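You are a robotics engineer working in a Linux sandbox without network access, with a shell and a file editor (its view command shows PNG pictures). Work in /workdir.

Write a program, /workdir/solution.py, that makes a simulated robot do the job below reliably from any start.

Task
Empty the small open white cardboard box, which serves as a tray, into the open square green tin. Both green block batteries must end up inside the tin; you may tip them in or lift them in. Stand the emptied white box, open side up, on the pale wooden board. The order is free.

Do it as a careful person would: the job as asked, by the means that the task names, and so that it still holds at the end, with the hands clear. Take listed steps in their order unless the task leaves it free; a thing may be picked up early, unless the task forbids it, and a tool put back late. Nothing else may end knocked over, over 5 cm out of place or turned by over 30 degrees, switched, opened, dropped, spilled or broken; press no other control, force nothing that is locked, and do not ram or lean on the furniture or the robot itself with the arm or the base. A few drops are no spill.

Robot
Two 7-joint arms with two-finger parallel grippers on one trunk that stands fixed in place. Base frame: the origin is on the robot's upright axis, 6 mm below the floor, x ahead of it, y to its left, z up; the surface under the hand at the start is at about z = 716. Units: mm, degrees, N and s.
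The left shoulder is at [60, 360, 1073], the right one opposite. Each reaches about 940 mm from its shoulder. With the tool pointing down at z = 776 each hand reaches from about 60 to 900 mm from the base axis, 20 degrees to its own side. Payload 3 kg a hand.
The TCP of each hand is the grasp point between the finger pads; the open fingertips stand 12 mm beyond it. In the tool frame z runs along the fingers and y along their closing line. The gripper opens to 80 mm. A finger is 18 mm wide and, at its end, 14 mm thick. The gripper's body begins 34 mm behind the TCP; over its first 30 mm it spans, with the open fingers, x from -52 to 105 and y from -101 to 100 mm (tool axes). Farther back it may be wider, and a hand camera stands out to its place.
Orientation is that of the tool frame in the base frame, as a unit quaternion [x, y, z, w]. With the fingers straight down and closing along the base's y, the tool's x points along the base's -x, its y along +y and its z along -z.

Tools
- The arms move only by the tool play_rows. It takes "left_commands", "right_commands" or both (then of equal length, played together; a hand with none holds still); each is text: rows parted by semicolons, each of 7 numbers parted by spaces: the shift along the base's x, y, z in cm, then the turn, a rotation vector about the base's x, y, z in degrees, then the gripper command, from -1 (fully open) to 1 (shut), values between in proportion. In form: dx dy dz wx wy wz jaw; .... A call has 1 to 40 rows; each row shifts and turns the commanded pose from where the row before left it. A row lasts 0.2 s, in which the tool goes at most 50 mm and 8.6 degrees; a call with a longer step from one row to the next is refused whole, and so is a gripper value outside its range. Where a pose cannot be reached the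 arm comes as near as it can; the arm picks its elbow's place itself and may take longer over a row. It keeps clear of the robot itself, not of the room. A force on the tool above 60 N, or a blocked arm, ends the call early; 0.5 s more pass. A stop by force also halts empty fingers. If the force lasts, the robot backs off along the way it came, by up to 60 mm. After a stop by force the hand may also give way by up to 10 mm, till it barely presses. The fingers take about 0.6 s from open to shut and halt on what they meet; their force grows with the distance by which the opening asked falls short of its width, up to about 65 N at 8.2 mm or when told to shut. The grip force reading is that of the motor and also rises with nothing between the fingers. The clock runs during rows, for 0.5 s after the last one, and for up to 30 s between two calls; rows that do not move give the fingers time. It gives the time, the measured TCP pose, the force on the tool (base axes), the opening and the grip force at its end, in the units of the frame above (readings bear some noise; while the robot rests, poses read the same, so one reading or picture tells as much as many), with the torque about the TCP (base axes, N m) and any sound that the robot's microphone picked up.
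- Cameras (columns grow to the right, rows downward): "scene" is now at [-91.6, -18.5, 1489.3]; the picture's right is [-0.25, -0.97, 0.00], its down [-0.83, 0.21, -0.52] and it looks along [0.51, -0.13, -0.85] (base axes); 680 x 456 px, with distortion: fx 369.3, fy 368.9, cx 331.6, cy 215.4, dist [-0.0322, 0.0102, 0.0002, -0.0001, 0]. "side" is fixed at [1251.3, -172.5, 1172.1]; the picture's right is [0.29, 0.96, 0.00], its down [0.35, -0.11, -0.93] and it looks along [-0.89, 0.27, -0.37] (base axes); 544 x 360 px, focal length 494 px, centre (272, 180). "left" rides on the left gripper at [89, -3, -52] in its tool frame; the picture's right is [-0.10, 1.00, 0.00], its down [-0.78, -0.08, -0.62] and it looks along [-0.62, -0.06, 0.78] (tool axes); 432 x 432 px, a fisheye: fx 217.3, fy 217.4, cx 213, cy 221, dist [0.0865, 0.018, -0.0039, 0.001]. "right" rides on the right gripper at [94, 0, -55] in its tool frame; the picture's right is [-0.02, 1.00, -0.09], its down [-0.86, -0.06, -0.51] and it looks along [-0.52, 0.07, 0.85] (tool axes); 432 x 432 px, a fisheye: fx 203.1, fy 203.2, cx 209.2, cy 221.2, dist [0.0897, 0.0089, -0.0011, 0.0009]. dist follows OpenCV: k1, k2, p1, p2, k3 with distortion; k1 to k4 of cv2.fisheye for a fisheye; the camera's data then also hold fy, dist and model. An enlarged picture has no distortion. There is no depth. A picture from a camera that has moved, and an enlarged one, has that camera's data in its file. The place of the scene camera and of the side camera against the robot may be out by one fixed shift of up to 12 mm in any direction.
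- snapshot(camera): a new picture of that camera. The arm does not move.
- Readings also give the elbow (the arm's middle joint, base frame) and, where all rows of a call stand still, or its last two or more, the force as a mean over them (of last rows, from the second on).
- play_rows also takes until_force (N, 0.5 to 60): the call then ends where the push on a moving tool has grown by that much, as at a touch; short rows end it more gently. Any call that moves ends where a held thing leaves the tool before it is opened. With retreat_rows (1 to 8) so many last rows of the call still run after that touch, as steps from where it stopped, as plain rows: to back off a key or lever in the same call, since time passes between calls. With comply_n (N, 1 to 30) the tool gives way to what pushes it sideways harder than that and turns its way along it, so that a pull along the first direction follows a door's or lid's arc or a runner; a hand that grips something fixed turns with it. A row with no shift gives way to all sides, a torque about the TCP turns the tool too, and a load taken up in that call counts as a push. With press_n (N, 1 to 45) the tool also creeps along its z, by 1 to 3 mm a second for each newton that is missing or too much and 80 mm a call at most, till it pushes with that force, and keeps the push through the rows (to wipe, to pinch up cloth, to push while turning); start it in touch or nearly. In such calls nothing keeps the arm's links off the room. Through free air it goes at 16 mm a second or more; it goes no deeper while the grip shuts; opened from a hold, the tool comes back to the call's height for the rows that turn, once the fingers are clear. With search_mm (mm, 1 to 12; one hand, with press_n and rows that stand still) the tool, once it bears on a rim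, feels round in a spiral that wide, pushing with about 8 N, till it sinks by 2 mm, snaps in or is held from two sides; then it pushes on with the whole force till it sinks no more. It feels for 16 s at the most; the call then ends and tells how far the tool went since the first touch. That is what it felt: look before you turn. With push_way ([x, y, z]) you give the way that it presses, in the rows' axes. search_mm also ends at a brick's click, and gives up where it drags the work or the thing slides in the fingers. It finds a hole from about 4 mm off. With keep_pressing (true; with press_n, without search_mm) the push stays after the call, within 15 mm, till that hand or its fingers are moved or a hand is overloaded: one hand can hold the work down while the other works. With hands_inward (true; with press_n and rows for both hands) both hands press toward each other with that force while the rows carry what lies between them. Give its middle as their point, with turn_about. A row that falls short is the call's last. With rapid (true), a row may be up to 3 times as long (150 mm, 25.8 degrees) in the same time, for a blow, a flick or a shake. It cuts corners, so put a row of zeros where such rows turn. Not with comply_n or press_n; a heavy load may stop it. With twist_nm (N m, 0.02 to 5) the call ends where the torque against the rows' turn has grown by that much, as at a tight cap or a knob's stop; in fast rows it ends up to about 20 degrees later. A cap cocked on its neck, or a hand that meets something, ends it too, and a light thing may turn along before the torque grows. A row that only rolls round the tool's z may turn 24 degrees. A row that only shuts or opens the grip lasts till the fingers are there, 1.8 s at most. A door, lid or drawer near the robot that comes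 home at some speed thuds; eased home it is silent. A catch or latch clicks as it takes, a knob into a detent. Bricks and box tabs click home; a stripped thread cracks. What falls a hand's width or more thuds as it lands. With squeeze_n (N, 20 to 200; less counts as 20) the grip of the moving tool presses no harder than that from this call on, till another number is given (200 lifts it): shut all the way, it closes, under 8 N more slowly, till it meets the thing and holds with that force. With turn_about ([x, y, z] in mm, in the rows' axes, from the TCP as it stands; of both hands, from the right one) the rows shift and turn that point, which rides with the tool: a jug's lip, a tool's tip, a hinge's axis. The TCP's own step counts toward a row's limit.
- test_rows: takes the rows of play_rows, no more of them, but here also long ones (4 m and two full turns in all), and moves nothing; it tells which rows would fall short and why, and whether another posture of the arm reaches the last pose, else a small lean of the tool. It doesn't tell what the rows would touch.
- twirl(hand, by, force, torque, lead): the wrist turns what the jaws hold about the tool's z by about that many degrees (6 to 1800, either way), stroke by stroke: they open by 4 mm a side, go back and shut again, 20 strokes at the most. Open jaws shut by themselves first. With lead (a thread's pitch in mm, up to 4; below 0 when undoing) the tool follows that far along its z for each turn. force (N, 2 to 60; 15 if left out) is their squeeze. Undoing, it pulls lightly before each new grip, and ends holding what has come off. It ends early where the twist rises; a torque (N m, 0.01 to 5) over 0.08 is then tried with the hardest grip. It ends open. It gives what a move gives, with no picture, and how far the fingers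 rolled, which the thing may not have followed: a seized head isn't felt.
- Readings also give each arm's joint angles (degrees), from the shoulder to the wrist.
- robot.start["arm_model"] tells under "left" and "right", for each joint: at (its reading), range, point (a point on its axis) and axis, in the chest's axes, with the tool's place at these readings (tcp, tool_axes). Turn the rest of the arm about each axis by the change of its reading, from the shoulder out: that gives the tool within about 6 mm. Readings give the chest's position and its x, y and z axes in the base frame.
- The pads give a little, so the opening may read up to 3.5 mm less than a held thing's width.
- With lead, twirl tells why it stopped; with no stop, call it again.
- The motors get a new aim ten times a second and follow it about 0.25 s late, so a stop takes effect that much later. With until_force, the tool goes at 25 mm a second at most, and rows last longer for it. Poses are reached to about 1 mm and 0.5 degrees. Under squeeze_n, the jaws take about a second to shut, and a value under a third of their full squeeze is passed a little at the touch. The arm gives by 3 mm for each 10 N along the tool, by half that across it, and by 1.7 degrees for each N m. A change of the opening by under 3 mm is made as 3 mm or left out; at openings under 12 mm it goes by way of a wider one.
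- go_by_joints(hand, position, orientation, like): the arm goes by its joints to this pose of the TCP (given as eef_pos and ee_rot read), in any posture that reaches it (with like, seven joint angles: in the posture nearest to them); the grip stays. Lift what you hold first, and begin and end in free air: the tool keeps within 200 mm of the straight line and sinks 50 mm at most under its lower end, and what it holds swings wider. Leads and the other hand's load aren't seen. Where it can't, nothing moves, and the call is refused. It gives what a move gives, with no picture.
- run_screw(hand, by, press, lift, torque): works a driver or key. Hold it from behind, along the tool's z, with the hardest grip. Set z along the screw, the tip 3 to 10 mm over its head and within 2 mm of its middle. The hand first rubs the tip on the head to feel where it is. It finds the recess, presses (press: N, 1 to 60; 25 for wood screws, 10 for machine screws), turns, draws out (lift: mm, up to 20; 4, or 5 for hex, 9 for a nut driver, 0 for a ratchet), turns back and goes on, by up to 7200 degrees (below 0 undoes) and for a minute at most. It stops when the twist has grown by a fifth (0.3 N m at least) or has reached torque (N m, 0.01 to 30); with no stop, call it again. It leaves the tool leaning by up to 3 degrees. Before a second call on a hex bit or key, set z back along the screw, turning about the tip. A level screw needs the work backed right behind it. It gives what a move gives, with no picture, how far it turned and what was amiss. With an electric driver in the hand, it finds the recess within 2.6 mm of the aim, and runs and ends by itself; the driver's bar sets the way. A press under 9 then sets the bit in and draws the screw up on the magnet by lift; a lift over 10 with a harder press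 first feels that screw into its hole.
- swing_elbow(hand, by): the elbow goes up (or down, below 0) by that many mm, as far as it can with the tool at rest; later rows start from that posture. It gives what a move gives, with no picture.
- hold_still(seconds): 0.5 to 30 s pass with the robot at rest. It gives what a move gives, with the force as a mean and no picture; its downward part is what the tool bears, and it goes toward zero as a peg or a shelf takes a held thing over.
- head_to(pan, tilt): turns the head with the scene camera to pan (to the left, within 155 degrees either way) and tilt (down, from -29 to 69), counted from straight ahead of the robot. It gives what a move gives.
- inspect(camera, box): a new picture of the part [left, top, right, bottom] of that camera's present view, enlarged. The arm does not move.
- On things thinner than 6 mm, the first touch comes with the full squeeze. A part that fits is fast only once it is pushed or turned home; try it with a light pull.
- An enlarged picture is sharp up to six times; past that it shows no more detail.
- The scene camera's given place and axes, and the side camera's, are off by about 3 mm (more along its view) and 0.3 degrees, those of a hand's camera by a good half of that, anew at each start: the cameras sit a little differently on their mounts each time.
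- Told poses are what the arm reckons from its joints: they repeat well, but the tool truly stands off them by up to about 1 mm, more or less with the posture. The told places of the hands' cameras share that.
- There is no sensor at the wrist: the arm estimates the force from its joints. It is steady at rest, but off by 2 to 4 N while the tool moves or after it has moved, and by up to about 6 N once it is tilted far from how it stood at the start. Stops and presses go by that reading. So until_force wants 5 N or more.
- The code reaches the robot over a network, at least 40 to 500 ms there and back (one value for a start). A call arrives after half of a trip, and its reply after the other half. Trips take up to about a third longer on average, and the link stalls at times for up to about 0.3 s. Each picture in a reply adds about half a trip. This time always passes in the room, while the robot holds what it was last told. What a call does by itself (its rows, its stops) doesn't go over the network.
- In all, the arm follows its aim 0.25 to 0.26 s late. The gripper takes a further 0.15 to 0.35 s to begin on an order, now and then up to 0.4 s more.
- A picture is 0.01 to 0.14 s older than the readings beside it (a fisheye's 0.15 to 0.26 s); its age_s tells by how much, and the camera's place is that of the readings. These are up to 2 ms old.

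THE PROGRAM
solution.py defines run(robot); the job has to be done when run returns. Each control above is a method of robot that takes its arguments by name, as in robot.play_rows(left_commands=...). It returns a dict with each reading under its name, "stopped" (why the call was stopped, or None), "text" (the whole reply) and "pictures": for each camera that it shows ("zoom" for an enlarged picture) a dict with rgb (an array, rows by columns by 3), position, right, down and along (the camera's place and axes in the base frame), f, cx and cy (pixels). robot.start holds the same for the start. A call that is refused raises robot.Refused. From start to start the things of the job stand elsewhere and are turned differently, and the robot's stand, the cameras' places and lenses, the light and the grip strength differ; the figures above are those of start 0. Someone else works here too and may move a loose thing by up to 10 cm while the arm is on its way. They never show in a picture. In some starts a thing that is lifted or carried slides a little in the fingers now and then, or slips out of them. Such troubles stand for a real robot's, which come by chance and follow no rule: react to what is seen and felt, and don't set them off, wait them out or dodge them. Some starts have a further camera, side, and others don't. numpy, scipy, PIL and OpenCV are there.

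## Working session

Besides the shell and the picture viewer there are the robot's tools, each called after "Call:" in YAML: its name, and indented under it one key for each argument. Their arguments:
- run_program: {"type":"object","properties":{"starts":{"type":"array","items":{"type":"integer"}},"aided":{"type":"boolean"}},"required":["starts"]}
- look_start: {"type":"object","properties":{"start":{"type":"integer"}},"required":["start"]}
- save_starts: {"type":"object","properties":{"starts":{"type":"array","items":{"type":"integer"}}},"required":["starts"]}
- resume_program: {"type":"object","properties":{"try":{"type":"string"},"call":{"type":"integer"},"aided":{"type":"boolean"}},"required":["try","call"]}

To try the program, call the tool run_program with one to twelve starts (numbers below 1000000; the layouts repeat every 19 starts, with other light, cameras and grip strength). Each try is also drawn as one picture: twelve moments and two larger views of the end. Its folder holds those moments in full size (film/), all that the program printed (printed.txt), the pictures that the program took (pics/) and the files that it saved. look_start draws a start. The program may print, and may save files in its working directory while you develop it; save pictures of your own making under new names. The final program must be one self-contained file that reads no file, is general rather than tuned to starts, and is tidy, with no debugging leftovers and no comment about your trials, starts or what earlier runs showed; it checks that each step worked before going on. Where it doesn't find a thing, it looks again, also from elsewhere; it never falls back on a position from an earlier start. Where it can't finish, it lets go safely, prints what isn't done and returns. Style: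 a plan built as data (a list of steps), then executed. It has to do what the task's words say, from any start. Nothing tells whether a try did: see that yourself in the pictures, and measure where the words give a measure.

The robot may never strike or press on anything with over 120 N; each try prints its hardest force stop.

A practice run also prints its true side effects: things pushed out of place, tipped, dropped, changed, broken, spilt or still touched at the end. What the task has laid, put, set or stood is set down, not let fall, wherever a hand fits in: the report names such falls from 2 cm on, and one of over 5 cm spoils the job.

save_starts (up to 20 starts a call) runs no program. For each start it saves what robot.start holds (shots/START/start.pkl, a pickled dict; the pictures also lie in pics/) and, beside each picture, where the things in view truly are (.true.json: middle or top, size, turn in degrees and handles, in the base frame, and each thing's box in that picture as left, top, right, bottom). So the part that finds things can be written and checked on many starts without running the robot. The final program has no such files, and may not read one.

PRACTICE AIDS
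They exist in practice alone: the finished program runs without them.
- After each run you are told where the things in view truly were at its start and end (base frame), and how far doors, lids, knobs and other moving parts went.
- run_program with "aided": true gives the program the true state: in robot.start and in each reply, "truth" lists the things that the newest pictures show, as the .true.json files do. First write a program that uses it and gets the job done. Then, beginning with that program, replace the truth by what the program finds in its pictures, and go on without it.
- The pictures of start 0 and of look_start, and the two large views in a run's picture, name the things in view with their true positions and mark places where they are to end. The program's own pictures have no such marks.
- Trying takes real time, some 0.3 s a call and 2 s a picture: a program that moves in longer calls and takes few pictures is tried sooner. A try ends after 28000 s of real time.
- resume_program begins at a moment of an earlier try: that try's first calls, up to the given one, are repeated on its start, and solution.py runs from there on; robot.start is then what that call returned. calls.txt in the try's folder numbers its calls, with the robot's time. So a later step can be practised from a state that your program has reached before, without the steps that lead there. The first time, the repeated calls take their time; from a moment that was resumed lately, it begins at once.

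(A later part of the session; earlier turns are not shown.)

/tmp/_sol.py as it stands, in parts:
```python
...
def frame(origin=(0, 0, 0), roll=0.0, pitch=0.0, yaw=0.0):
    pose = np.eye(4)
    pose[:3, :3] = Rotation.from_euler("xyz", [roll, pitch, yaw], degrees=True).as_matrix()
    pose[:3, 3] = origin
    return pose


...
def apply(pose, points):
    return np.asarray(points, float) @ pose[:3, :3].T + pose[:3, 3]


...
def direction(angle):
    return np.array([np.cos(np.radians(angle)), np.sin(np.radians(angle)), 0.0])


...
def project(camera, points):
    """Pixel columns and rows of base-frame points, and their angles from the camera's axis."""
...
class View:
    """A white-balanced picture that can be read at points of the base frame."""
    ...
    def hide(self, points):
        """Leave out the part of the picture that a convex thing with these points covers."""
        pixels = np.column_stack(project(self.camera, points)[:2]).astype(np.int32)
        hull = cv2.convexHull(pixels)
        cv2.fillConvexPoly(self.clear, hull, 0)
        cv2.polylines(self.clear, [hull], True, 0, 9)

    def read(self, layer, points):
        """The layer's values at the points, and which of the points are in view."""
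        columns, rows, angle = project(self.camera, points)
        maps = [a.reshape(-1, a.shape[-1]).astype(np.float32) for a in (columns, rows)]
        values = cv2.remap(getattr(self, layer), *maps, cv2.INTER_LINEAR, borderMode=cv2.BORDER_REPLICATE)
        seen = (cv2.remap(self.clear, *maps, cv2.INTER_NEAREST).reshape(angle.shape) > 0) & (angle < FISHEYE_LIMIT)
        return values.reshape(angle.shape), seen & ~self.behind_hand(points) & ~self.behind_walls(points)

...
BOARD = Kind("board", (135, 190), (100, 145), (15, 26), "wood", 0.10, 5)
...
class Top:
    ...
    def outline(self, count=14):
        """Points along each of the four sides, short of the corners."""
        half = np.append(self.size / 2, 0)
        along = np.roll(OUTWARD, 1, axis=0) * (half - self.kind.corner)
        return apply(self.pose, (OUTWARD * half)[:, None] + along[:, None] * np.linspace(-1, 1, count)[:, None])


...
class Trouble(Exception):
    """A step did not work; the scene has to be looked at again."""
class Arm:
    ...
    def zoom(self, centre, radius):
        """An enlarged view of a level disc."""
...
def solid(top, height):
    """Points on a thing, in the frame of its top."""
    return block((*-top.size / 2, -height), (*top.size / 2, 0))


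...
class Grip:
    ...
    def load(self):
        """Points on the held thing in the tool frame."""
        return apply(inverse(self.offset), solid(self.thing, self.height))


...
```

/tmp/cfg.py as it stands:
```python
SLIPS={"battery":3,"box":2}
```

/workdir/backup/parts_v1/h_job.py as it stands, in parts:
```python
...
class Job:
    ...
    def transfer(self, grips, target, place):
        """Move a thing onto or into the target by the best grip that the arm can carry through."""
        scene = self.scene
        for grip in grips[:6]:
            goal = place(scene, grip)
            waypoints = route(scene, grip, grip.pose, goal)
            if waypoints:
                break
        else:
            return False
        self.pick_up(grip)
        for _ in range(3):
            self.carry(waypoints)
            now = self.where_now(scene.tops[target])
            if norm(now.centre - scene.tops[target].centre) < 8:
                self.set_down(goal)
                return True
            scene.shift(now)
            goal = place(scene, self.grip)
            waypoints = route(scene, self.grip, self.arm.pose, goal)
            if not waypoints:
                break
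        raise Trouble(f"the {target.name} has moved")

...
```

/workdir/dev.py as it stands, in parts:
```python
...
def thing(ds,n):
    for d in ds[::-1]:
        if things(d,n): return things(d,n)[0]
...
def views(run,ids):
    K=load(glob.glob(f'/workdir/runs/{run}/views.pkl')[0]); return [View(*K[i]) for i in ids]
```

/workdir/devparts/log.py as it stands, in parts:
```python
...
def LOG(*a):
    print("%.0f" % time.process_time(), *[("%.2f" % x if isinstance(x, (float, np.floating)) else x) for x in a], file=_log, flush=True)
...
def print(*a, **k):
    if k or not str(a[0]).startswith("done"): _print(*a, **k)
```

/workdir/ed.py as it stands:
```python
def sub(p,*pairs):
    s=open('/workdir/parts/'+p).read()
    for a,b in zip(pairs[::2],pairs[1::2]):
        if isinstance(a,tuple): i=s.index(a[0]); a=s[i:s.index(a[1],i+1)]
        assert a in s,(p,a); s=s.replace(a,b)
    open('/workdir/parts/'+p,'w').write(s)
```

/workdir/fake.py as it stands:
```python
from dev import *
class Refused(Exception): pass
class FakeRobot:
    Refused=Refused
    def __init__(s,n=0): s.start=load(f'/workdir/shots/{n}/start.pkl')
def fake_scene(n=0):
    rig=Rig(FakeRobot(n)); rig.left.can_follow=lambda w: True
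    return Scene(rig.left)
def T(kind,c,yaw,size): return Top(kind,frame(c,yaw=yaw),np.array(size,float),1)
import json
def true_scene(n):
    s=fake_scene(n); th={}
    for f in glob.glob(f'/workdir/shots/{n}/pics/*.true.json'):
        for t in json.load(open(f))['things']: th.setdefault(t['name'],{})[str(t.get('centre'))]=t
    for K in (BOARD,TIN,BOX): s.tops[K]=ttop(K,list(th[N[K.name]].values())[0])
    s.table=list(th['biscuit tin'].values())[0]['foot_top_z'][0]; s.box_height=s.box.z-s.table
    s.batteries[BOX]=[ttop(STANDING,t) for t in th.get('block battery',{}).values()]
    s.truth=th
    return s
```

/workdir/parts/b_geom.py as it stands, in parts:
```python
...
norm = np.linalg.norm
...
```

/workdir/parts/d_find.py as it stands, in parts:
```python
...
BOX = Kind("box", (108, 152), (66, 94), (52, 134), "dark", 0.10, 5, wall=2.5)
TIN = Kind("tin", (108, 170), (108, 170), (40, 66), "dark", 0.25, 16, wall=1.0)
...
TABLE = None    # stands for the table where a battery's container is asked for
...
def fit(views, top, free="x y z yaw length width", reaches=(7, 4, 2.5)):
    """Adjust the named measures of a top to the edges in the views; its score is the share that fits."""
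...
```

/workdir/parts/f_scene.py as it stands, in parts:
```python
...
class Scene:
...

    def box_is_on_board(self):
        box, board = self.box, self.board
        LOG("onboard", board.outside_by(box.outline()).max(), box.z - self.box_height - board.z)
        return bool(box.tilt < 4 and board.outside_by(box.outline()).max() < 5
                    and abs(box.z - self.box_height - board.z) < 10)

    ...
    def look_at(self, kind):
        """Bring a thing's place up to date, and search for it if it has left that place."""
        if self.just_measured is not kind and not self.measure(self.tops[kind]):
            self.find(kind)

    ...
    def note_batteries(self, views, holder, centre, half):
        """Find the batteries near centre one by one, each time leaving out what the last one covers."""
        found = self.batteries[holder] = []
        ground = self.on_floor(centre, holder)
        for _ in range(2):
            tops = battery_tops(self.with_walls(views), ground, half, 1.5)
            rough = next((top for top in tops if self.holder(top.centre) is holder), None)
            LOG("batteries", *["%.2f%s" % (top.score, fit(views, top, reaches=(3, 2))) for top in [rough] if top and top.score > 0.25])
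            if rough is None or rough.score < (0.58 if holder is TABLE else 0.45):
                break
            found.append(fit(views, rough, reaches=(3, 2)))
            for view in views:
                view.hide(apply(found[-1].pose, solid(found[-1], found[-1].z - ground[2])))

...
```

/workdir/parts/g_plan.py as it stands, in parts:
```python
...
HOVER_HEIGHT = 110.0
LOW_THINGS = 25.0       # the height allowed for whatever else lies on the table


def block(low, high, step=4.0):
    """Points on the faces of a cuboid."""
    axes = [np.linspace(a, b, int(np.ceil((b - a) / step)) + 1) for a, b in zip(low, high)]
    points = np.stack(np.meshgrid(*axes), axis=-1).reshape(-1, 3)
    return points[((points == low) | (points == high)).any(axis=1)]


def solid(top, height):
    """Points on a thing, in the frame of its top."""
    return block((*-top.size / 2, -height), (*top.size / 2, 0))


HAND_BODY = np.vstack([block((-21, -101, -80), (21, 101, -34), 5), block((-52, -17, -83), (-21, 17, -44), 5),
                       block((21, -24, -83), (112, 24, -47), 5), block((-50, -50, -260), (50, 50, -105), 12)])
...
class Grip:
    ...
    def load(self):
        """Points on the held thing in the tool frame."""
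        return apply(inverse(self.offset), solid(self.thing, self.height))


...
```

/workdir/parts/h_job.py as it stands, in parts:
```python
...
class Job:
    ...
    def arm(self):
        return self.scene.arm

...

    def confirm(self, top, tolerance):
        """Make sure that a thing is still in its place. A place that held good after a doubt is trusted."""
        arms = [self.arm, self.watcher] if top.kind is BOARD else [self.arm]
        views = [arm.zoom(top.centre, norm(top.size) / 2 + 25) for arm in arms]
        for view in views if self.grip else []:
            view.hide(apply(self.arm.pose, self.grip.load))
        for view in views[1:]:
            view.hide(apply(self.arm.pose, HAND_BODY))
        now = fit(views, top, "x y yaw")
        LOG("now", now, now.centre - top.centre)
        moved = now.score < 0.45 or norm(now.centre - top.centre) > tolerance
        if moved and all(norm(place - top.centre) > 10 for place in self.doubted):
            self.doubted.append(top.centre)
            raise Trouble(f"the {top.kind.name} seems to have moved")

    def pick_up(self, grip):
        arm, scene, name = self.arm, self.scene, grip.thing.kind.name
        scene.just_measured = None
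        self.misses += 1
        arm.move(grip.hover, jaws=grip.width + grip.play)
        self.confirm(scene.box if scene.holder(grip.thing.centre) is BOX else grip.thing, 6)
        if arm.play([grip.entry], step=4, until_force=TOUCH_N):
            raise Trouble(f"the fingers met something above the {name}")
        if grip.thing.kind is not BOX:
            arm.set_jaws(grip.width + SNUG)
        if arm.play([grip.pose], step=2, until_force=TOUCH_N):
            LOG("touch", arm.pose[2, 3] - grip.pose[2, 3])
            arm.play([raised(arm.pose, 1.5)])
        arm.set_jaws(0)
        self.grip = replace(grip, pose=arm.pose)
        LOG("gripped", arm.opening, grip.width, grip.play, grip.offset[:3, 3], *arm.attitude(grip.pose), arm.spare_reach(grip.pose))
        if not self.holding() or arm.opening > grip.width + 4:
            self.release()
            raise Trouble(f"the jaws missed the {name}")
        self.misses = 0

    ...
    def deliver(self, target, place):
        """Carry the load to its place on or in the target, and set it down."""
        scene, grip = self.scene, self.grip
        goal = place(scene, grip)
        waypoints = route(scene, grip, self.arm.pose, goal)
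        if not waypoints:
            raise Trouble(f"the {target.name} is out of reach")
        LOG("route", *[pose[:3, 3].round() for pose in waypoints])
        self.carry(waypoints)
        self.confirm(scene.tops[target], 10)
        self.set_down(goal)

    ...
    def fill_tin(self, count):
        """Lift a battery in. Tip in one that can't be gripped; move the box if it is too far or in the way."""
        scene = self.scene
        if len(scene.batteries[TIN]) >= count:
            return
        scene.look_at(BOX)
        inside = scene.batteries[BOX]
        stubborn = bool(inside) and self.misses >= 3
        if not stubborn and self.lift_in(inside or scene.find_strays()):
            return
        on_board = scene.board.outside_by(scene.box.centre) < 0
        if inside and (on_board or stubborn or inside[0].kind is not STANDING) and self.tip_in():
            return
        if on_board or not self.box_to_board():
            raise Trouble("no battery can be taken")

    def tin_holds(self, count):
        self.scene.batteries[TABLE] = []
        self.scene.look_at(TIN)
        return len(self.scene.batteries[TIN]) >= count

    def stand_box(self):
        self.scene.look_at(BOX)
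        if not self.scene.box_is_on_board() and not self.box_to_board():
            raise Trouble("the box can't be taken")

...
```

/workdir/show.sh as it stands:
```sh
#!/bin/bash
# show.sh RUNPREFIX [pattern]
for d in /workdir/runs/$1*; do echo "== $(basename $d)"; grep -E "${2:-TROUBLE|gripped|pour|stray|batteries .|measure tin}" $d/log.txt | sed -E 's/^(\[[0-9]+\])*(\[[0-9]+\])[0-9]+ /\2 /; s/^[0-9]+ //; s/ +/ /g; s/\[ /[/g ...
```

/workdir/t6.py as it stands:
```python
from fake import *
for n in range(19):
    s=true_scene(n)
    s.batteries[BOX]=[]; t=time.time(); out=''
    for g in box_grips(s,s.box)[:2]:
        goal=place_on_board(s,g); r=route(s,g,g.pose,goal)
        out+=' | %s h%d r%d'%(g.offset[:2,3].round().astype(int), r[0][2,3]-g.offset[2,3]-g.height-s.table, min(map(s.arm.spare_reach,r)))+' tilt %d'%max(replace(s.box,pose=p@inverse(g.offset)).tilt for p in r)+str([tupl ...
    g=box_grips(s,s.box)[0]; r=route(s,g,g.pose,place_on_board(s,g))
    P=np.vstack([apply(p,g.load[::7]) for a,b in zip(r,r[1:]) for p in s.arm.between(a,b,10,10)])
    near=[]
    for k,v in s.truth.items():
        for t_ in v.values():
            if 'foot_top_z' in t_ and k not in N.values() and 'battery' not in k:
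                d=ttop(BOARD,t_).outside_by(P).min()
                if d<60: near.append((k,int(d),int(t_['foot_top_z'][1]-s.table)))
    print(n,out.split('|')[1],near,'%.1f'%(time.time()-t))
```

```bash
cd /workdir; ./show.sh 015 'TROUBLE|now|set |touch' 140 | cut -c1-140 | sed 's/the force on the tool changed//' | paste -sd' ' | sed 's/== /\n== /g'; echo; ./show.sh 015_start107 . 150 | sed -n 4,60p
```

```text
== 015_start100 [13] now <box [817 194 882] y51 [140 86] 0.88> [0.4 -0.6 0. ] TROUBLE stopped in row 4 (left hand): the held thing left the tool battery [0.1 0.6 76.1] [20] now <box [816 195 881] y51 [140 86] 0.81> [0.7 0.6 0. ] [21] now <tin [550 12 867] y41 [155 155] 0.93> [0.1 0.9 0. ] set -0.31  [28] now <box [815 195 881] y51 [140 86] 0.94> [0.3 -0.1 0. ] [29] now <tin [550 10 868] y41 [155 155] 0.72> [-0.1 0.3 0. ] set -1.12  [36] now <box [815 196 881] y51 [140 86] 0.97> [0.2 -0.4 0. ] [38] now <board [515 -198 829] y67 [174 131] 0.63> [-0.5 -0.9 0. ] set 2.38  
== 015_start101 [13] now <box [832 115 806] y46 [126 78] 0.90> [-0.2 2. 0. ] [14] now <tin [731 -54 798] y41 [125 125] 0.95> [-0.3 2.1 0. ] set 2.20  [21] now <box [832 114 806] y47 [126 78] 0.86> [-0.2 1.3 0. ] [22] now <tin [730 -55 798] y40 [125 125] 0.70> [-2.4 0.3 0. ] set 3.04  [29] now <box [832 113 806] y47 [126 78] 0.97> [-0.2 0.3 0. ] [31] now <board [542 -226 762] y36 [155 116] 0.70> [-1.5 1.9 0. ] set 0.09  
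== 015_start102 [13] now <box [739 131 762] y48 [122 76] 0.96> [0.6 0.5 0. ] [14] now <tin [582 -46 754] y44 [122 122] 0.92> [0.9 0.6 0. ] set 1.60  [21] now <box [739 130 762] y48 [122 76] 0.83> [0.2 -0.2 0. ] [22] now <tin [582 -46 754] y44 [122 122] 0.60> [0.9 -0.3 0. ] set 0.71  [29] now <box [740 132 762] y49 [122 76] 0.97> [1. 0.8 0. ] [31] now <board [459 -188 720] y52 [149 112] 0.68> [0.5 -0.1 0. ] set 3.89  
== 015_start103 [13] now <box [736 138 765] y45 [123 76] 0.87> [-0.9 1.4 0. ] [14] now <tin [590 9 756] y85 [135 135] 0.84> [-0.3 1.7 0. ] set 0.10  [21] now <box [736 138 766] y46 [123 76] 0.71> [-0.4 0.6 0. ] [22] now <tin [590 8 756] y85 [135 135] 0.89> [-0.9 0.1 0. ] set 0.51  [29] now <box [736 137 766] y46 [123 76] 0.97> [-0.2 -0.3 0. ] [31] now <board [438 -191 725] y45 [150 112] 0.65> [0.2 0.5 0. ] set 1.50  
== 015_start104 [13] now <box [829 62 872] y40 [138 86] 0.89> [0.2 0.5 0. ] [14] now <tin [541 -63 858] y36 [132 133] 0.94> [0.5 -1.5 0. ] set -0.30  [21] now <box [829 61 875] y40 [138 86] 0.92> [1.3 0.2 0. ] TROUBLE stopped in row 4 (left hand): the held thing left the tool battery [-0.5 -0.4 76.8] [28] now <box [828 58 875] y40 [138 86] 0.93> [1.3 -1.9 0. ] [29] now <tin [539 -65 858] y36 [132 133] 0.82> [-1.1 -0.7 0. ] set 2.12  [36] now <box [828 60 874] y40 [138 86] 0.94> [1.2 -1.2 0. ] [38] now <board [466 -285 826] y22 [171 129] 0.64> [0.7 0.4 0. ] set 5.99  
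== 015_start105 [13] now <box [778 128 864] y46 [136 84] 0.93> [-0.3 -1.9 0. ] [14] now <tin [565 8 856] y63 [134 134] 0.90> [-0.3 -0.8 0. ] set 0.40  [21] now <box [778 130 864] y46 [136 84] 0.82> [-0. -0.7 0. ] [22] now <tin [567 9 855] y63 [134 134] 0.72> [1.7 0.2 0. ] set 0.25  [29] now <box [778 131 865] y46 [136 84] 0.98> [0.2 0.2 0. ] [31] now <board [451 -225 816] y30 [169 126] 0.54> [-6.2 -2.1 0. ] set 1.34  
== 015_start106 [13] now <box [774 50 768] y40 [123 76] 0.83> [0.4 1.7 0. ] [14] now <tin [695 -80 757] y38 [123 123] 0.92> [0.2 1.7 0. ] set 0.10  [21] now <box [774 50 768] y40 [123 76] 0.81> [0.5 0.6 0. ] [22] now <tin [696 -80 757] y38 [123 123] 0.78> [0.8 1.1 0. ] set 3.69  [29] now <box [774 50 768] y41 [123 76] 0.97> [-0.3 1.5 0. ] [31] now <board [469 -239 727] y46 [150 112] 0.60> [-2.4 2. 0. ] set 1.76  
== 015_start107 [13] now <box [810 227 863] y52 [137 85] 0.93> [-0.2 2.1 0. ] TROUBLE stopped in row 6 (left hand): the held thing left the tool battery [-16.6 -26.8 86.8] [20] now <box [812 225 863] y52 [137 85] 0.82> [-0.1 -0.1 0. ] TROUBLE stopped in row 4 (left hand): the held thing left the tool battery [0.4 -0.3 76.8] [27] now <box [812 226 863] y52 [137 85] 0.78> [0.3 0.7 0. ] [28] now <tin [638 -5 847] y54 [143 143] 0.81> [0.3 1.5 0. ] set -0.15  [35] now <box [811 225 863] y52 [137 85] 0.78> [-1.7 1. 0. ] TROUBLE the jaws missed the battery [42] now <box [816 218 863] y56 [137 85] 0.93> [-0.8 0.5 0. ] [44] now <board [528 -171 817] y44 [168 126] 0.51> [-0.8 3.3 0. ] set 2.43  
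== 015_start108 [13] now <box [772 91 764] y41 [123 76] 0.96> [-1.2 -1.5 0. ] [14] now <tin [561 -32 758] y24 [122 122] 0.94> [0.1 -0.4 0. ] set 0.20  [21] now <box [772 91 764] y41 [123 76] 0.86> [-0.6 -0.4 0. ] [22] now <tin [560 -34 758] y23 [122 122] 0.60> [-1. -0.6 0. ] set 0.66  [29] now <box [773 91 764] y41 [123 76] 0.91> [0.1 -0.9 0. ] [31] now <board [471 -217 723] y34 [149 112] 0.52> [2.2 -3. 0. ] set 4.37  
== 015_start109 [13] now <box [806 169 892] y50 [139 86] 0.91> [-0.2 2. 0. ] [14] now <tin [648 -71 882] y53 [132 133] 0.94> [-0.1 1.8 0. ] set -0.30  [21] now <box [806 169 892] y50 [139 86] 0.85> [0. 0.8 0. ] [22] now <tin [647 -74 882] y54 [132 133] 0.63> [-1.6 -2.4 0. ] set -0.16  [29] now <box [806 168 891] y51 [139 86] 0.95> [-0.1 0.2 0. ] [31] now <board [515 -224 845] y55 [171 128] 0.57> [-2.2 1.8 0. ] set 0.15  
== 015_start110 [13] now <box [764 54 756] y39 [122 75] 0.90> [-0.3 0.5 0. ] TROUBLE stopped in row 4 (left hand): the held thing left the tool battery [0.5 0.4 75.5] [20] now <box [765 55 756] y39 [122 75] 0.70> [0.4 -0.1 0. ] [21] now <tin [628 -50 748] y82 [121 121] 0.66> [-0.4 -0.7 0. ] set 0.11  [28] now <box [765 56 756] y39 [122 75] 0.90> [0. 1.1 0. ] [29] now <tin [628 -50 748] y82 [121 121] 0.94> [-0.5 -0.8 0. ] set 0.27  [36] now <box [760 50 757] y41 [122 75] 0.28> [-5.2 -3.6 0. ] TROUBLE the box seems to have moved [46] now <box [847 18 757] y38 [122 75] 0.95> [-0. 0.9 0. ] [48] now <board [455 -240 715] y56 [149 112] 0.28> [0.4 -8. 0. ] TROUBLE the board seems to have moved box [-393. -264.1 48.9] [58] now <box [848 17 757] y38 [122 75] 0.93> [0.2 1.2 0. ] [60] now <board [456 -238 715] y57 [149 112] 0.26> [1.3 -5.9 0. ] set 2.95  
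== 015_start111 [16] now <box [769 158 881] y45 [136 84] 0.84> [0.6 2.3 0. ] [17] now <tin [640 9 868] y66 [130 130] 0.92> [-0.2 2.6 0. ] set 0.30  [24] now <box [770 160 881] y45 [136 84] 0.66> [2.2 2.3 0. ] [25] now <tin [641 11 868] y65 [130 130] 0.77> [1.4 2.1 0. ] set -0.66  [32] now <box [768 159 881] y45 [136 84] 0.95> [-0.2 1.1 0. ] [34] now <board [432 -212 834] y44 [168 126] 0.71> [-0.4 1.6 0. ] set -0.38 

[9] measure tin <tin [638 -8 847] y54 [143 143] 0.95>
batteries
[12] measure box <box [810 225 863] y51 [137 85] 0.96>
batteries 0.89<S [829 248 845] y51 [28 19] 0.92>
batteries 0.86<S [792 202 846] y52 [28 19] 0.91>
[13] now <box [810 227 863] y52 [137 85] 0.93> [-0.2 2.1 0. ]
gripped 18.40 18.54 14 [0. -0. -7.] -128.47 [-3.9 3.1 0. ] 49.41
route [792. 202. 925.] [643. -42. 925.]
TROUBLE stopped in row 6 (left hand): the held thing left the tool battery [-16.6 -26.8 86.8]
[16] measure tin <tin [638 -7 847] y54 [143 143] 0.94>
batteries
[19] measure box <box [812 225 863] y52 [137 85] 0.94>
batteries 0.87<S [830 249 847] y52 [28 19] 0.92>
batteries 0.78<S [828 197 842] y53 [28 16] 0.86>
[20] now <box [812 225 863] y52 [137 85] 0.82> [-0.1 -0.1 0. ]
gripped 17.90 18.66 14 [0. -0. -4.6] -128.27 [0. 0. 0.] 29.09
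route [829. 249. 928.] [643. -40. 928.]
TROUBLE stopped in row 4 (left hand): the held thing left the tool battery [0.4 -0.3 76.8]
[23] measure tin <tin [638 -6 847] y54 [143 143] 0.93>
batteries
[26] measure box <box [812 225 863] y52 [137 85] 0.95>
batteries 0.87<S [842 254 846] y54 [28 19] 0.91>
batteries 0.77<S [828 197 843] y53 [28 16] 0.82>
[27] now <box [812 226 863] y52 [137 85] 0.78> [0.3 0.7 0. ]
gripped 17.70 18.54 11 [-0. 0. 2.9] -125.65 [0. 0. 0.] 17.93
route [842. 255. 936.] [643. -39. 936.]
[28] now <tin [638 -5 847] y54 [143 143] 0.81> [0.3 1.5 0. ]
set -0.15 the force on the tool changed
[31] measure tin <tin [639 -7 847] y54 [143 143] 0.94>
batteries 0.80<S [644 -42 845] y55 [28 19] 0.83>
batteries
[34] measure box <box [813 224 863] y52 [137 85] 0.95>
batteries 0.79<S [829 197 841] y52 [29 14] 0.85>
batteries 0.47<S [819 210 856] y50 [23 15] 0.72>
[35] now <box [811 225 863] y52 [137 85] 0.78> [-1.7 1. 0. ]
gripped 0.00 22.83 14 [-0. 0. -7.] -40.35 [3.2 3.8 0. ] 17.42
TROUBLE the jaws missed the battery
[38] measure tin <tin [638 -7 847] y54 [143 143] 0.94>
batteries 0.79<S [644 -41 846] y54 [29 19] 0.82>
batteries
[41] measure box <box [817 218 863] y56 [137 85] 0.95>
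batteries 0.88<F [814 198 817] y139 [47 28] 0.91>
batteries
pour -126.32 [14.4 -0.7 0. ] -37.33 -12.04
[42] now <box [816 218 863] y56 [137 85] 0.93> [-0.8 0.5 0. ]
gripped 3.00 2.50 18 [-37. 41.1 -12. ] -124.40 [24.8 -17. 0. ] 118.99
route [748. 53. 965.] [700. -12. 965.] [639. -62. 965.] [474. -170. 965.]
[44] now <board [528 -171 817] y44 [168 126] 0.51> [-0.8 3.3 0. ]
set 2.43 the force on the tool changed
[47] measure tin <tin [635 -4 847] y53 [143 143] 0.95>
batteries 0.87<E [586 -23 826] y123 [47 18] 0.86>
batteries 0.80<S [651 -52 846] y91 [28 18] 0.81>
[50] measure box <box [529 -174 884] y44 [137 85] 0.89>
batteries
onboard -14.96 1.57
[53] measure board <board [529 -173 816] y44 [168 126] 0.95>
onboard -14.32 2.59
```

View /workdir/runs/015_start107/film.png

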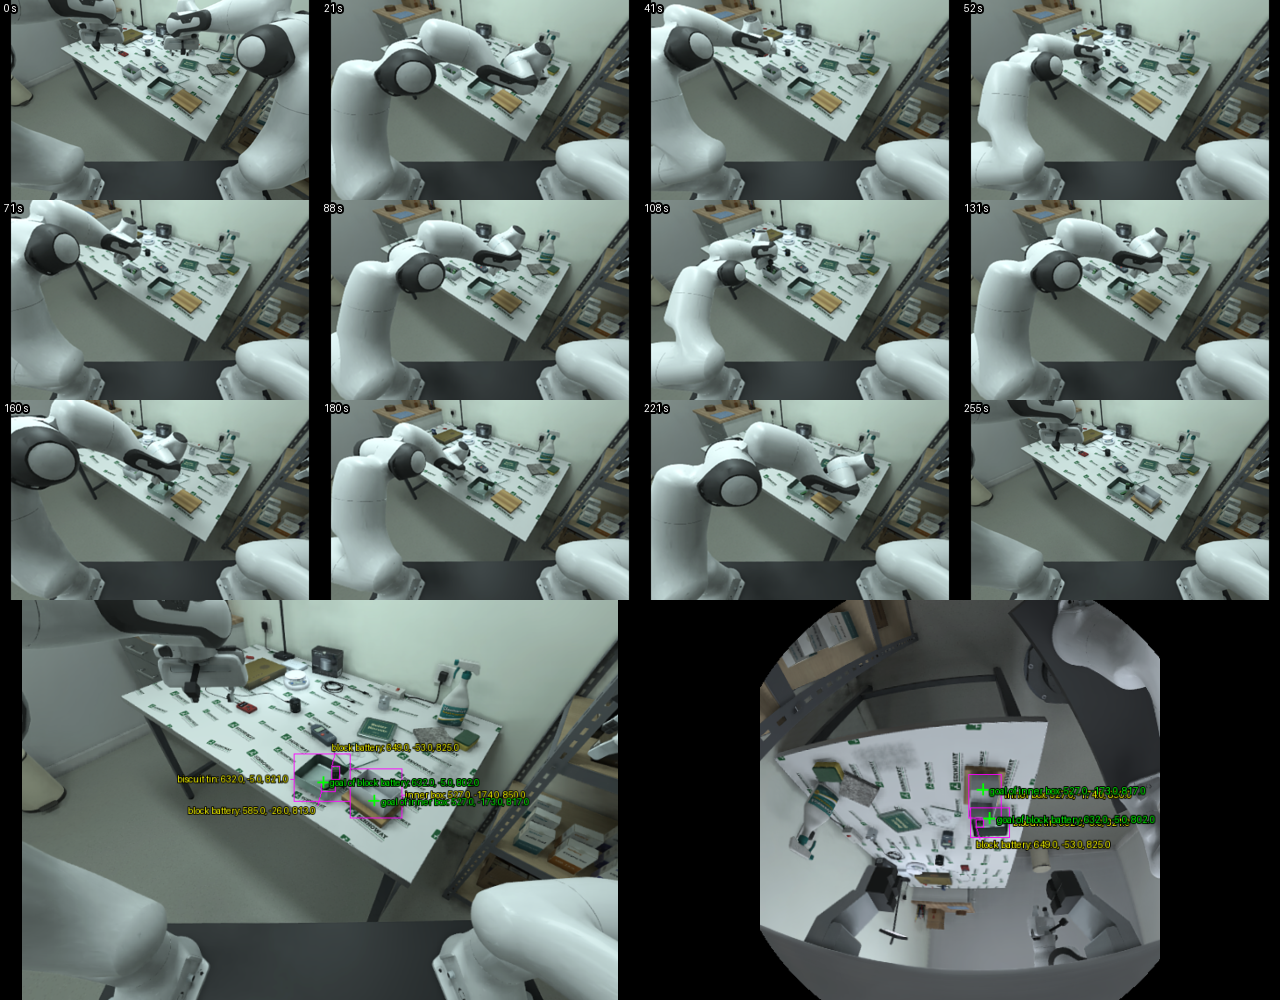

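```bash
cd /workdir && ./show.sh 015_start110 'measure board' && cat > /tmp/b.py <<'E'
from fake import *
from PIL import Image
rows=[]
for r,ids,top in (('015_start110',(47,48),T(BOARD,(455,-232,715),57,(149,112))),('015_start105',(37,38),T(BOARD,(457,-223,816),30,(169,126)))):
    row=[]
    for v in views(r,ids):
        for im in (v.camera['rgb'].copy(), np.dstack([(v.wood*500).astype(np.uint8)]*3)):
            for x,y in zip(*[a.ravel() for a in project(v.camera,top.outline())[:2]]): cv2.circle(im,(int(x),int(y)),2,(255,0,0),-1)
            row.append(cv2.resize(im,(330,330)))
    rows.append(np.hstack(row))
Image.fromarray(np.vstack(rows)).save('/tmp/m.png')
E
python3 - < /tmp/b.py
```

```text
== 015_start110
[6] measure board <board [454 -232 715] y57 [149 112] 0.96>
[42] measure board <board [454 -232 715] y57 [149 112] 0.96>
[54] measure board <board [454 -232 715] y57 [149 112] 0.96>
[66] measure board <board [454 -232 714] y57 [149 112] 0.95>Traceback (most recent call last):
  File "<stdin>", line 6, in <module>
  File "/workdir/dev.py", line 29, in views
    K=load(glob.glob(f'/workdir/runs/{run}/views.pkl')[0]); return [View(*K[i]) for i in ids]
                                                                          ~^^^
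IndexError: list index out of range
```

View /tmp/m.png

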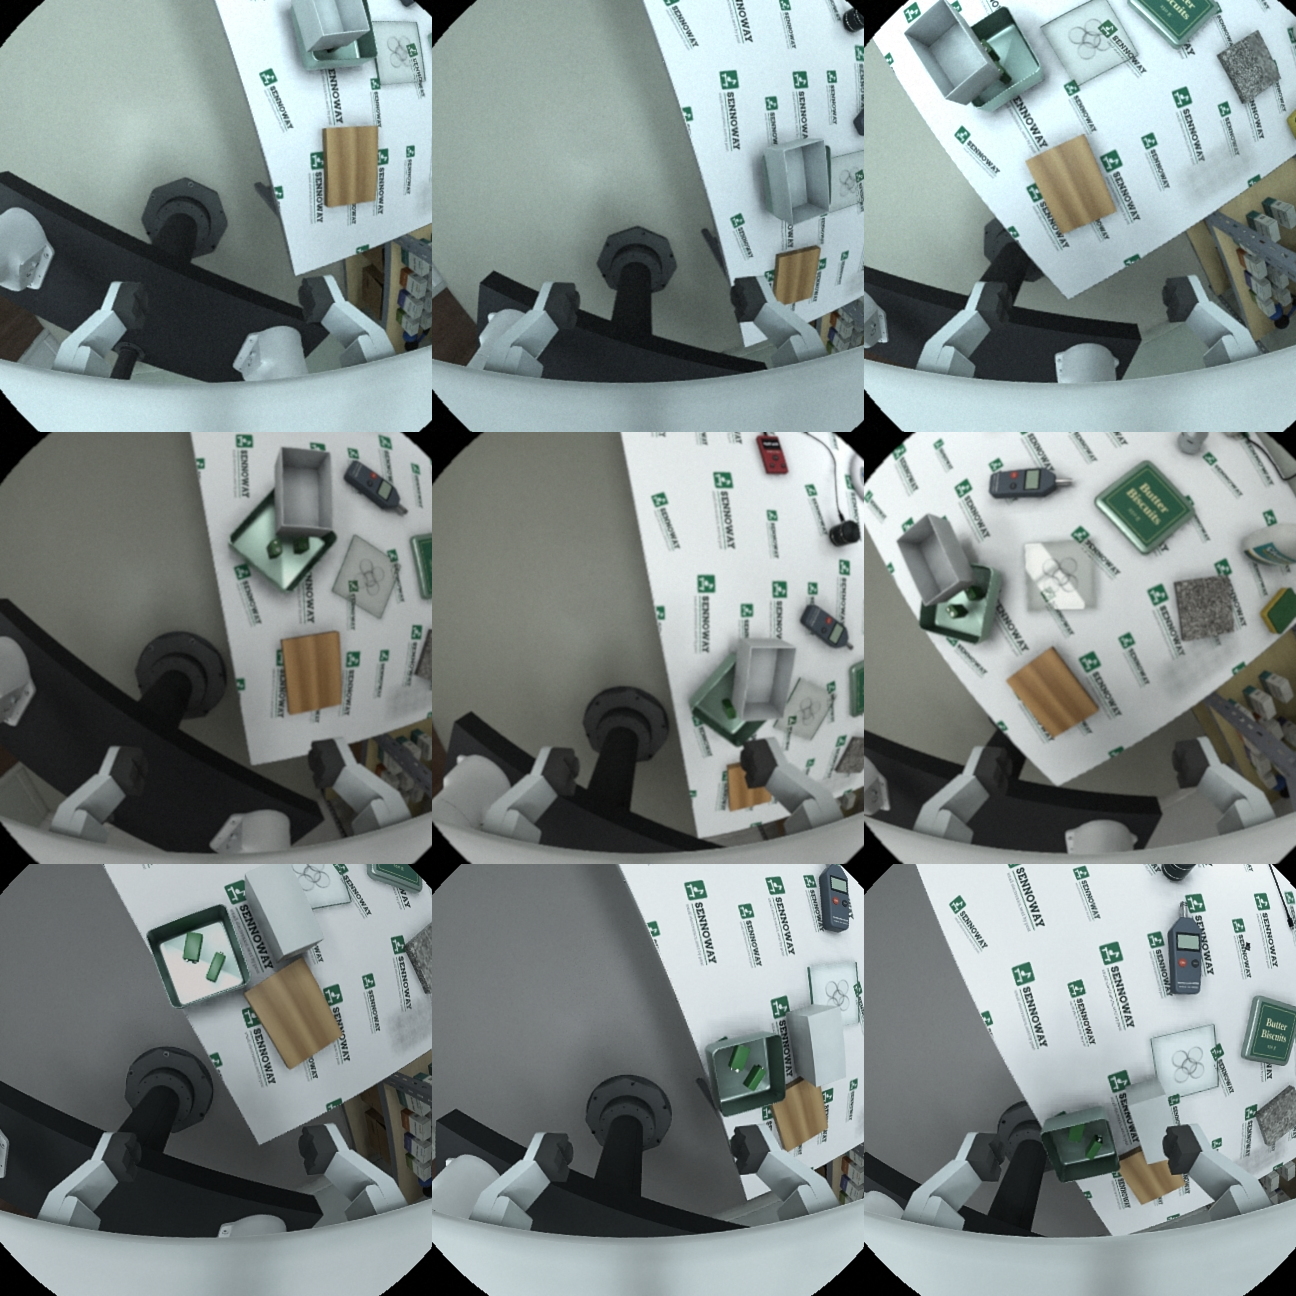

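```bash
cd /workdir && ls -la runs/015_start110 runs/015_start105 | head -30; ls runs/015_start110/pics | wc -l; df -h /workdir | tail -1; python3 -c "
import pickle
for r in ('110','105'): print(len(pickle.load(open(f'runs/015_start{r}/views.pkl','rb'))))"
```

```text
runs/015_start105:
total 22312
drwxr-xr-x  4 agent agent     4096 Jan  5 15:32 .
drwxr-xr-x 82 agent agent     4096 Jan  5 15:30 ..
-rw-r--r--  1 agent agent     2019 Jan  1  1970 calls.txt
drwxr-xr-x  2 agent agent     4096 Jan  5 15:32 film
-rw-r--r--  1 agent agent  1467960 Jan  1  1970 film.png
-rw-r--r--  1 agent agent     2117 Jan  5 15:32 log.txt
drwxr-xr-x  2 agent agent     4096 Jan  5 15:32 pics
-rw-r--r--  1 agent agent        0 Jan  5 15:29 printed.txt
-rw-r--r--  1 agent agent    52004 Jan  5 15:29 solution.py
-rw-r--r--  1 agent agent 21295882 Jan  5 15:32 views.pkl

runs/015_start110:
total 38204
drwxr-xr-x  4 agent agent     4096 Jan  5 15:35 .
drwxr-xr-x 82 agent agent     4096 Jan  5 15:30 ..
-rw-r--r--  1 agent agent     3680 Jan  1  1970 calls.txt
drwxr-xr-x  2 agent agent     4096 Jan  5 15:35 film
-rw-r--r--  1 agent agent  1487228 Jan  1  1970 film.png
-rw-r--r--  1 agent agent     3736 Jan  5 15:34 log.txt
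drwxr-xr-x  2 agent agent     4096 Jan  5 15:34 pics
-rw-r--r--  1 agent agent      144 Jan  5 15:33 printed.txt
-rw-r--r--  1 agent agent    52004 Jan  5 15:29 solution.py
-rw-r--r--  1 agent agent 37547569 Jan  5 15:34 views.pkl
142
/dev/vda        252G  4.0G   78G   5% /
67
38
```

```bash
cd /workdir && sed -i 's/(37,38)/(30,31)/' /tmp/b.py && python3 - < /tmp/b.py
```

```text
(no output)
```

View /tmp/m.png

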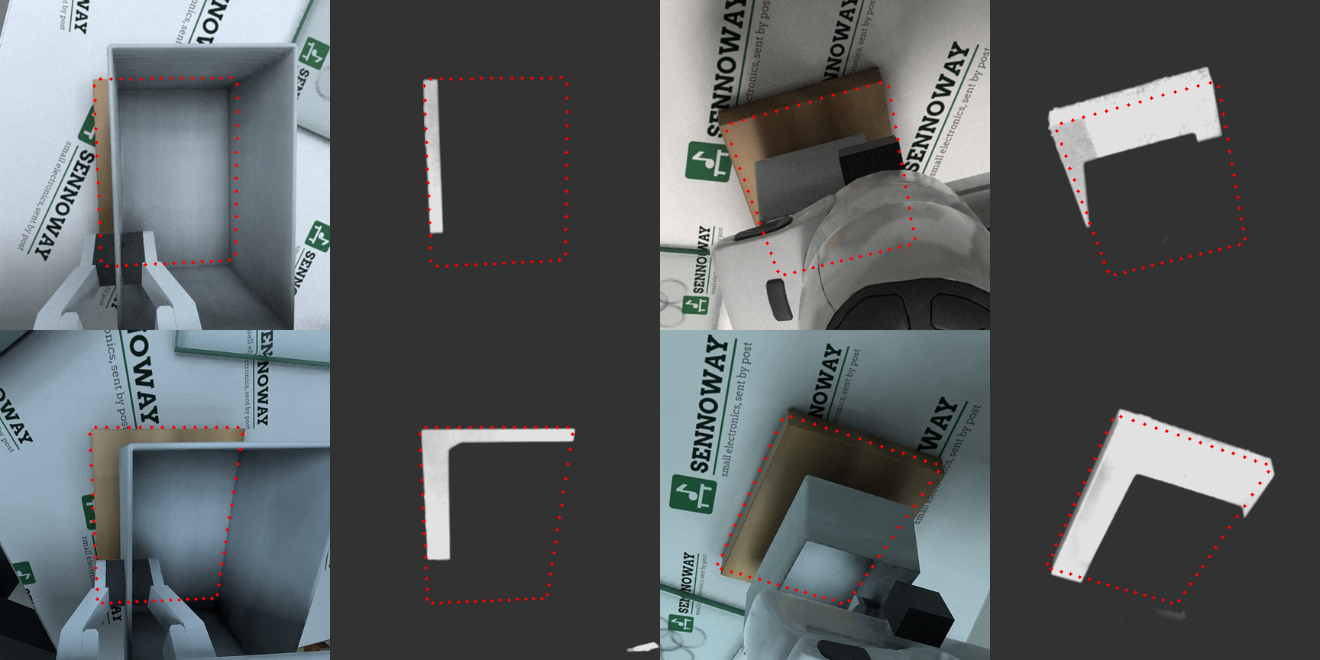

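```bash
cd /workdir && cat > t7.py <<'E'
from fake import *
import re
rng=np.random.default_rng(0)
def stray_wood(V,board):
    body=apply(board.pose,solid(replace(board,size=board.size+14),BOARD.height[1]))
    for v in V: v.clear[:]=1; v.hide(body)
    x=np.concatenate([v.clear[v.wood>0.3] for v in V])
    return x.mean() if len(x) else 1
for f in sorted(glob.glob('runs/01[2-9]*/log.txt')):
    L=open(f).read(); K=None; top=None
    for l in L.split('\n'):
        m=re.search(r'measure.*?<board \[(.*?)\] y(\S+) t\d+ \[(.*?)\]',l)
        if m: top=T(BOARD,np.array(m[1].split(),float),float(m[2]),np.array(m[3].split(),float))
        m=re.match(r'((?:\[\d+\])+)\d+ now <board',l)
        if m:
            K=K or load(f.replace('log.txt','views.pkl'))
            V=[View(*K[int(i)]) for i in re.findall(r'\d+',m[1])][-2:]
            print(f[5:-8],len(V),'%.2f'%stray_wood(V,top),*['%.2f'%min(stray_wood(V,replace(top,pose=frame(d*direction(a))@top.pose)) for a in range(0,360,45)) for d in (30,50,80)],end=' | ')
E
python3 t7.py
```

```text
012_start21 2 0.00 0.05 0.20 0.30 | 012_start24 2 0.00 0.05 0.12 0.28 | 012_start28 2 0.03 0.13 0.20 0.34 | 012_start38 2 0.00 0.02 0.05 0.12 | 012_start7 2 0.00 0.09 0.12 0.19 | 013_start1 2 0.00 0.01 0.06 0.14 | 013_start3 2 0.00 0.09 0.15 0.21 | 013_start3 2 0.00 0.08 0.17 0.27 | 013_start5 2 0.00 0.03 0.09 0.21 | 013_start9 2 0.00 0.02 0.08 0.22 | 014_start10 2 0.00 0.04 0.14 0.29 | 014_start18 2 0.00 0.14 0.19 0.33 | 014_start4 2 0.00 0.15 0.22 0.26 | 015_start100 2 0.00 0.09 0.20 0.37 | 015_start101 2 0.00 0.12 0.22 0.32 | 015_start102 2 0.00 0.16 0.23 0.31 | 015_start103 2 0.00 0.17 0.25 0.32 | 015_start104 2 0.02 0.13 0.27 0.45 | 015_start105 2 0.01 0.08 0.25 0.39 | 015_start106 2 0.00 0.15 0.20 0.26 | 015_start107 2 0.00 0.03 0.07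 0.23 | 015_start108 2 0.00 0.10 0.25 0.35 | 015_start109 2 0.01 0.07 0.12 0.20 | 015_start110 2 0.00 0.03 0.11 0.21 | 015_start110 2 0.00 0.03 0.11 0.21 | 015_start111 2 0.00 0.19 0.25 0.32 | 
```

```bash
cd /workdir && python3 - <<'E'
from ed import sub
s=open('parts/d_find.py').read()
open('parts/d_find.py','w').write(s+'''

def wood_outside(views, board):
    """The share of the wood in the views that lies outside the board's expected silhouette."""
    for view in views:
        view.hide(apply(board.pose, solid(board.size + 14, BOARD.height[1])))
    outside = np.concatenate([view.clear[view.wood > 0.3] for view in views])
    return outside.mean() if outside.size else 1.0
''')
sub('g_plan.py',('def block(','HAND_BODY = '),'','solid(self.thing, self.height)','solid(self.thing.size, self.height)','lies on the table\n\n\n','lies on the table\n')
s=open('parts/b_geom.py').read()
open('parts/b_geom.py','w').write(s+'''
def block(low, high, step=4.0):
    """Points on the faces of a cuboid."""
    axes = [np.linspace(a, b, int(np.ceil((b - a) / step)) + 1) for a, b in zip(low, high)]
    points = np.stack(np.meshgrid(*axes), axis=-1).reshape(-1, 3)
    return points[((points == low) | (points == high)).any(axis=1)]


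def solid(size, height):
    """Points on a thing, in the frame of its top."""
    return block((*-size / 2, -height), (*size / 2, 0))

''')
sub('f_scene.py','solid(found[-1], ','solid(found[-1].size, ',
'        for _ in range(2):\n','        for least in (0.58, 0.62) if holder is TABLE else (0.45, 0.53):\n',
'rough.score < (0.58 if holder is TABLE else 0.45)','rough.score < least')
sub('h_job.py',('    def confirm(','    def pick_up('),'''    def has_moved(self, top):
        """Whether a thing has left its place. The held box hides much of the board, so both hands look at that."""
        radius = norm(top.size) / 2 + 25
        view = self.arm.zoom(top.centre, radius)
        if top.kind is BOARD:
            return wood_outside([view, self.watcher.zoom(top.centre, radius)], top) > 0.07
        if self.grip:
            view.hide(apply(self.arm.pose, self.grip.load))
        now = fit([view], top, "x y yaw")
        LOG("now", now, now.centre - top.centre)
        return now.score < 0.45 or norm(now.centre - top.centre) > 6

    def confirm(self, top):
        """Make sure that a thing is still in its place. A place that held good after a doubt is trusted."""
        if all(norm(place - top.centre) > 10 for place in self.doubted) and self.has_moved(top):
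            self.doubted.append(top.centre)
            raise Trouble(f"the {top.kind.name} seems to have moved")

''',
'else grip.thing, 6)','else grip.thing)','scene.tops[target], 10)','scene.tops[target])',
'''        if len(scene.batteries[TIN]) >= count:
            return
        scene.look_at(BOX)
''','''        scene.look_at(BOX)
        if scene.batteries_moved() >= count:
            return
''',
'''        return len(self.scene.batteries[TIN]) >= count
''','''        self.scene.look_at(BOX)
        return self.scene.batteries_moved() >= count
''')
sub('f_scene.py','    def box_is_on_board(','''    def batteries_moved(self):
        """How many batteries are both seen in the tin and gone from the box."""
        return min(len(self.batteries[TIN]), 2 - len(self.batteries[BOX]))

    def box_is_on_board(''')
E
echo 'SLIPS={"battery":2,"box":2}' > /tmp/cfg.py; ./build.sh devparts/slips.py /tmp/cfg.py; python3 t6.py | tail -2
```

```text
1194 solution.py
17  [  0 -36] h49 r25 tilt 0[(760, -90), (583, -256)]  [('glass plate', -14, 7)] 1.8
18  [  0 -37] h49 r9 tilt 14[(810, -107), (629, -256)]  [('glass plate', -49, 8)] 1.8
```

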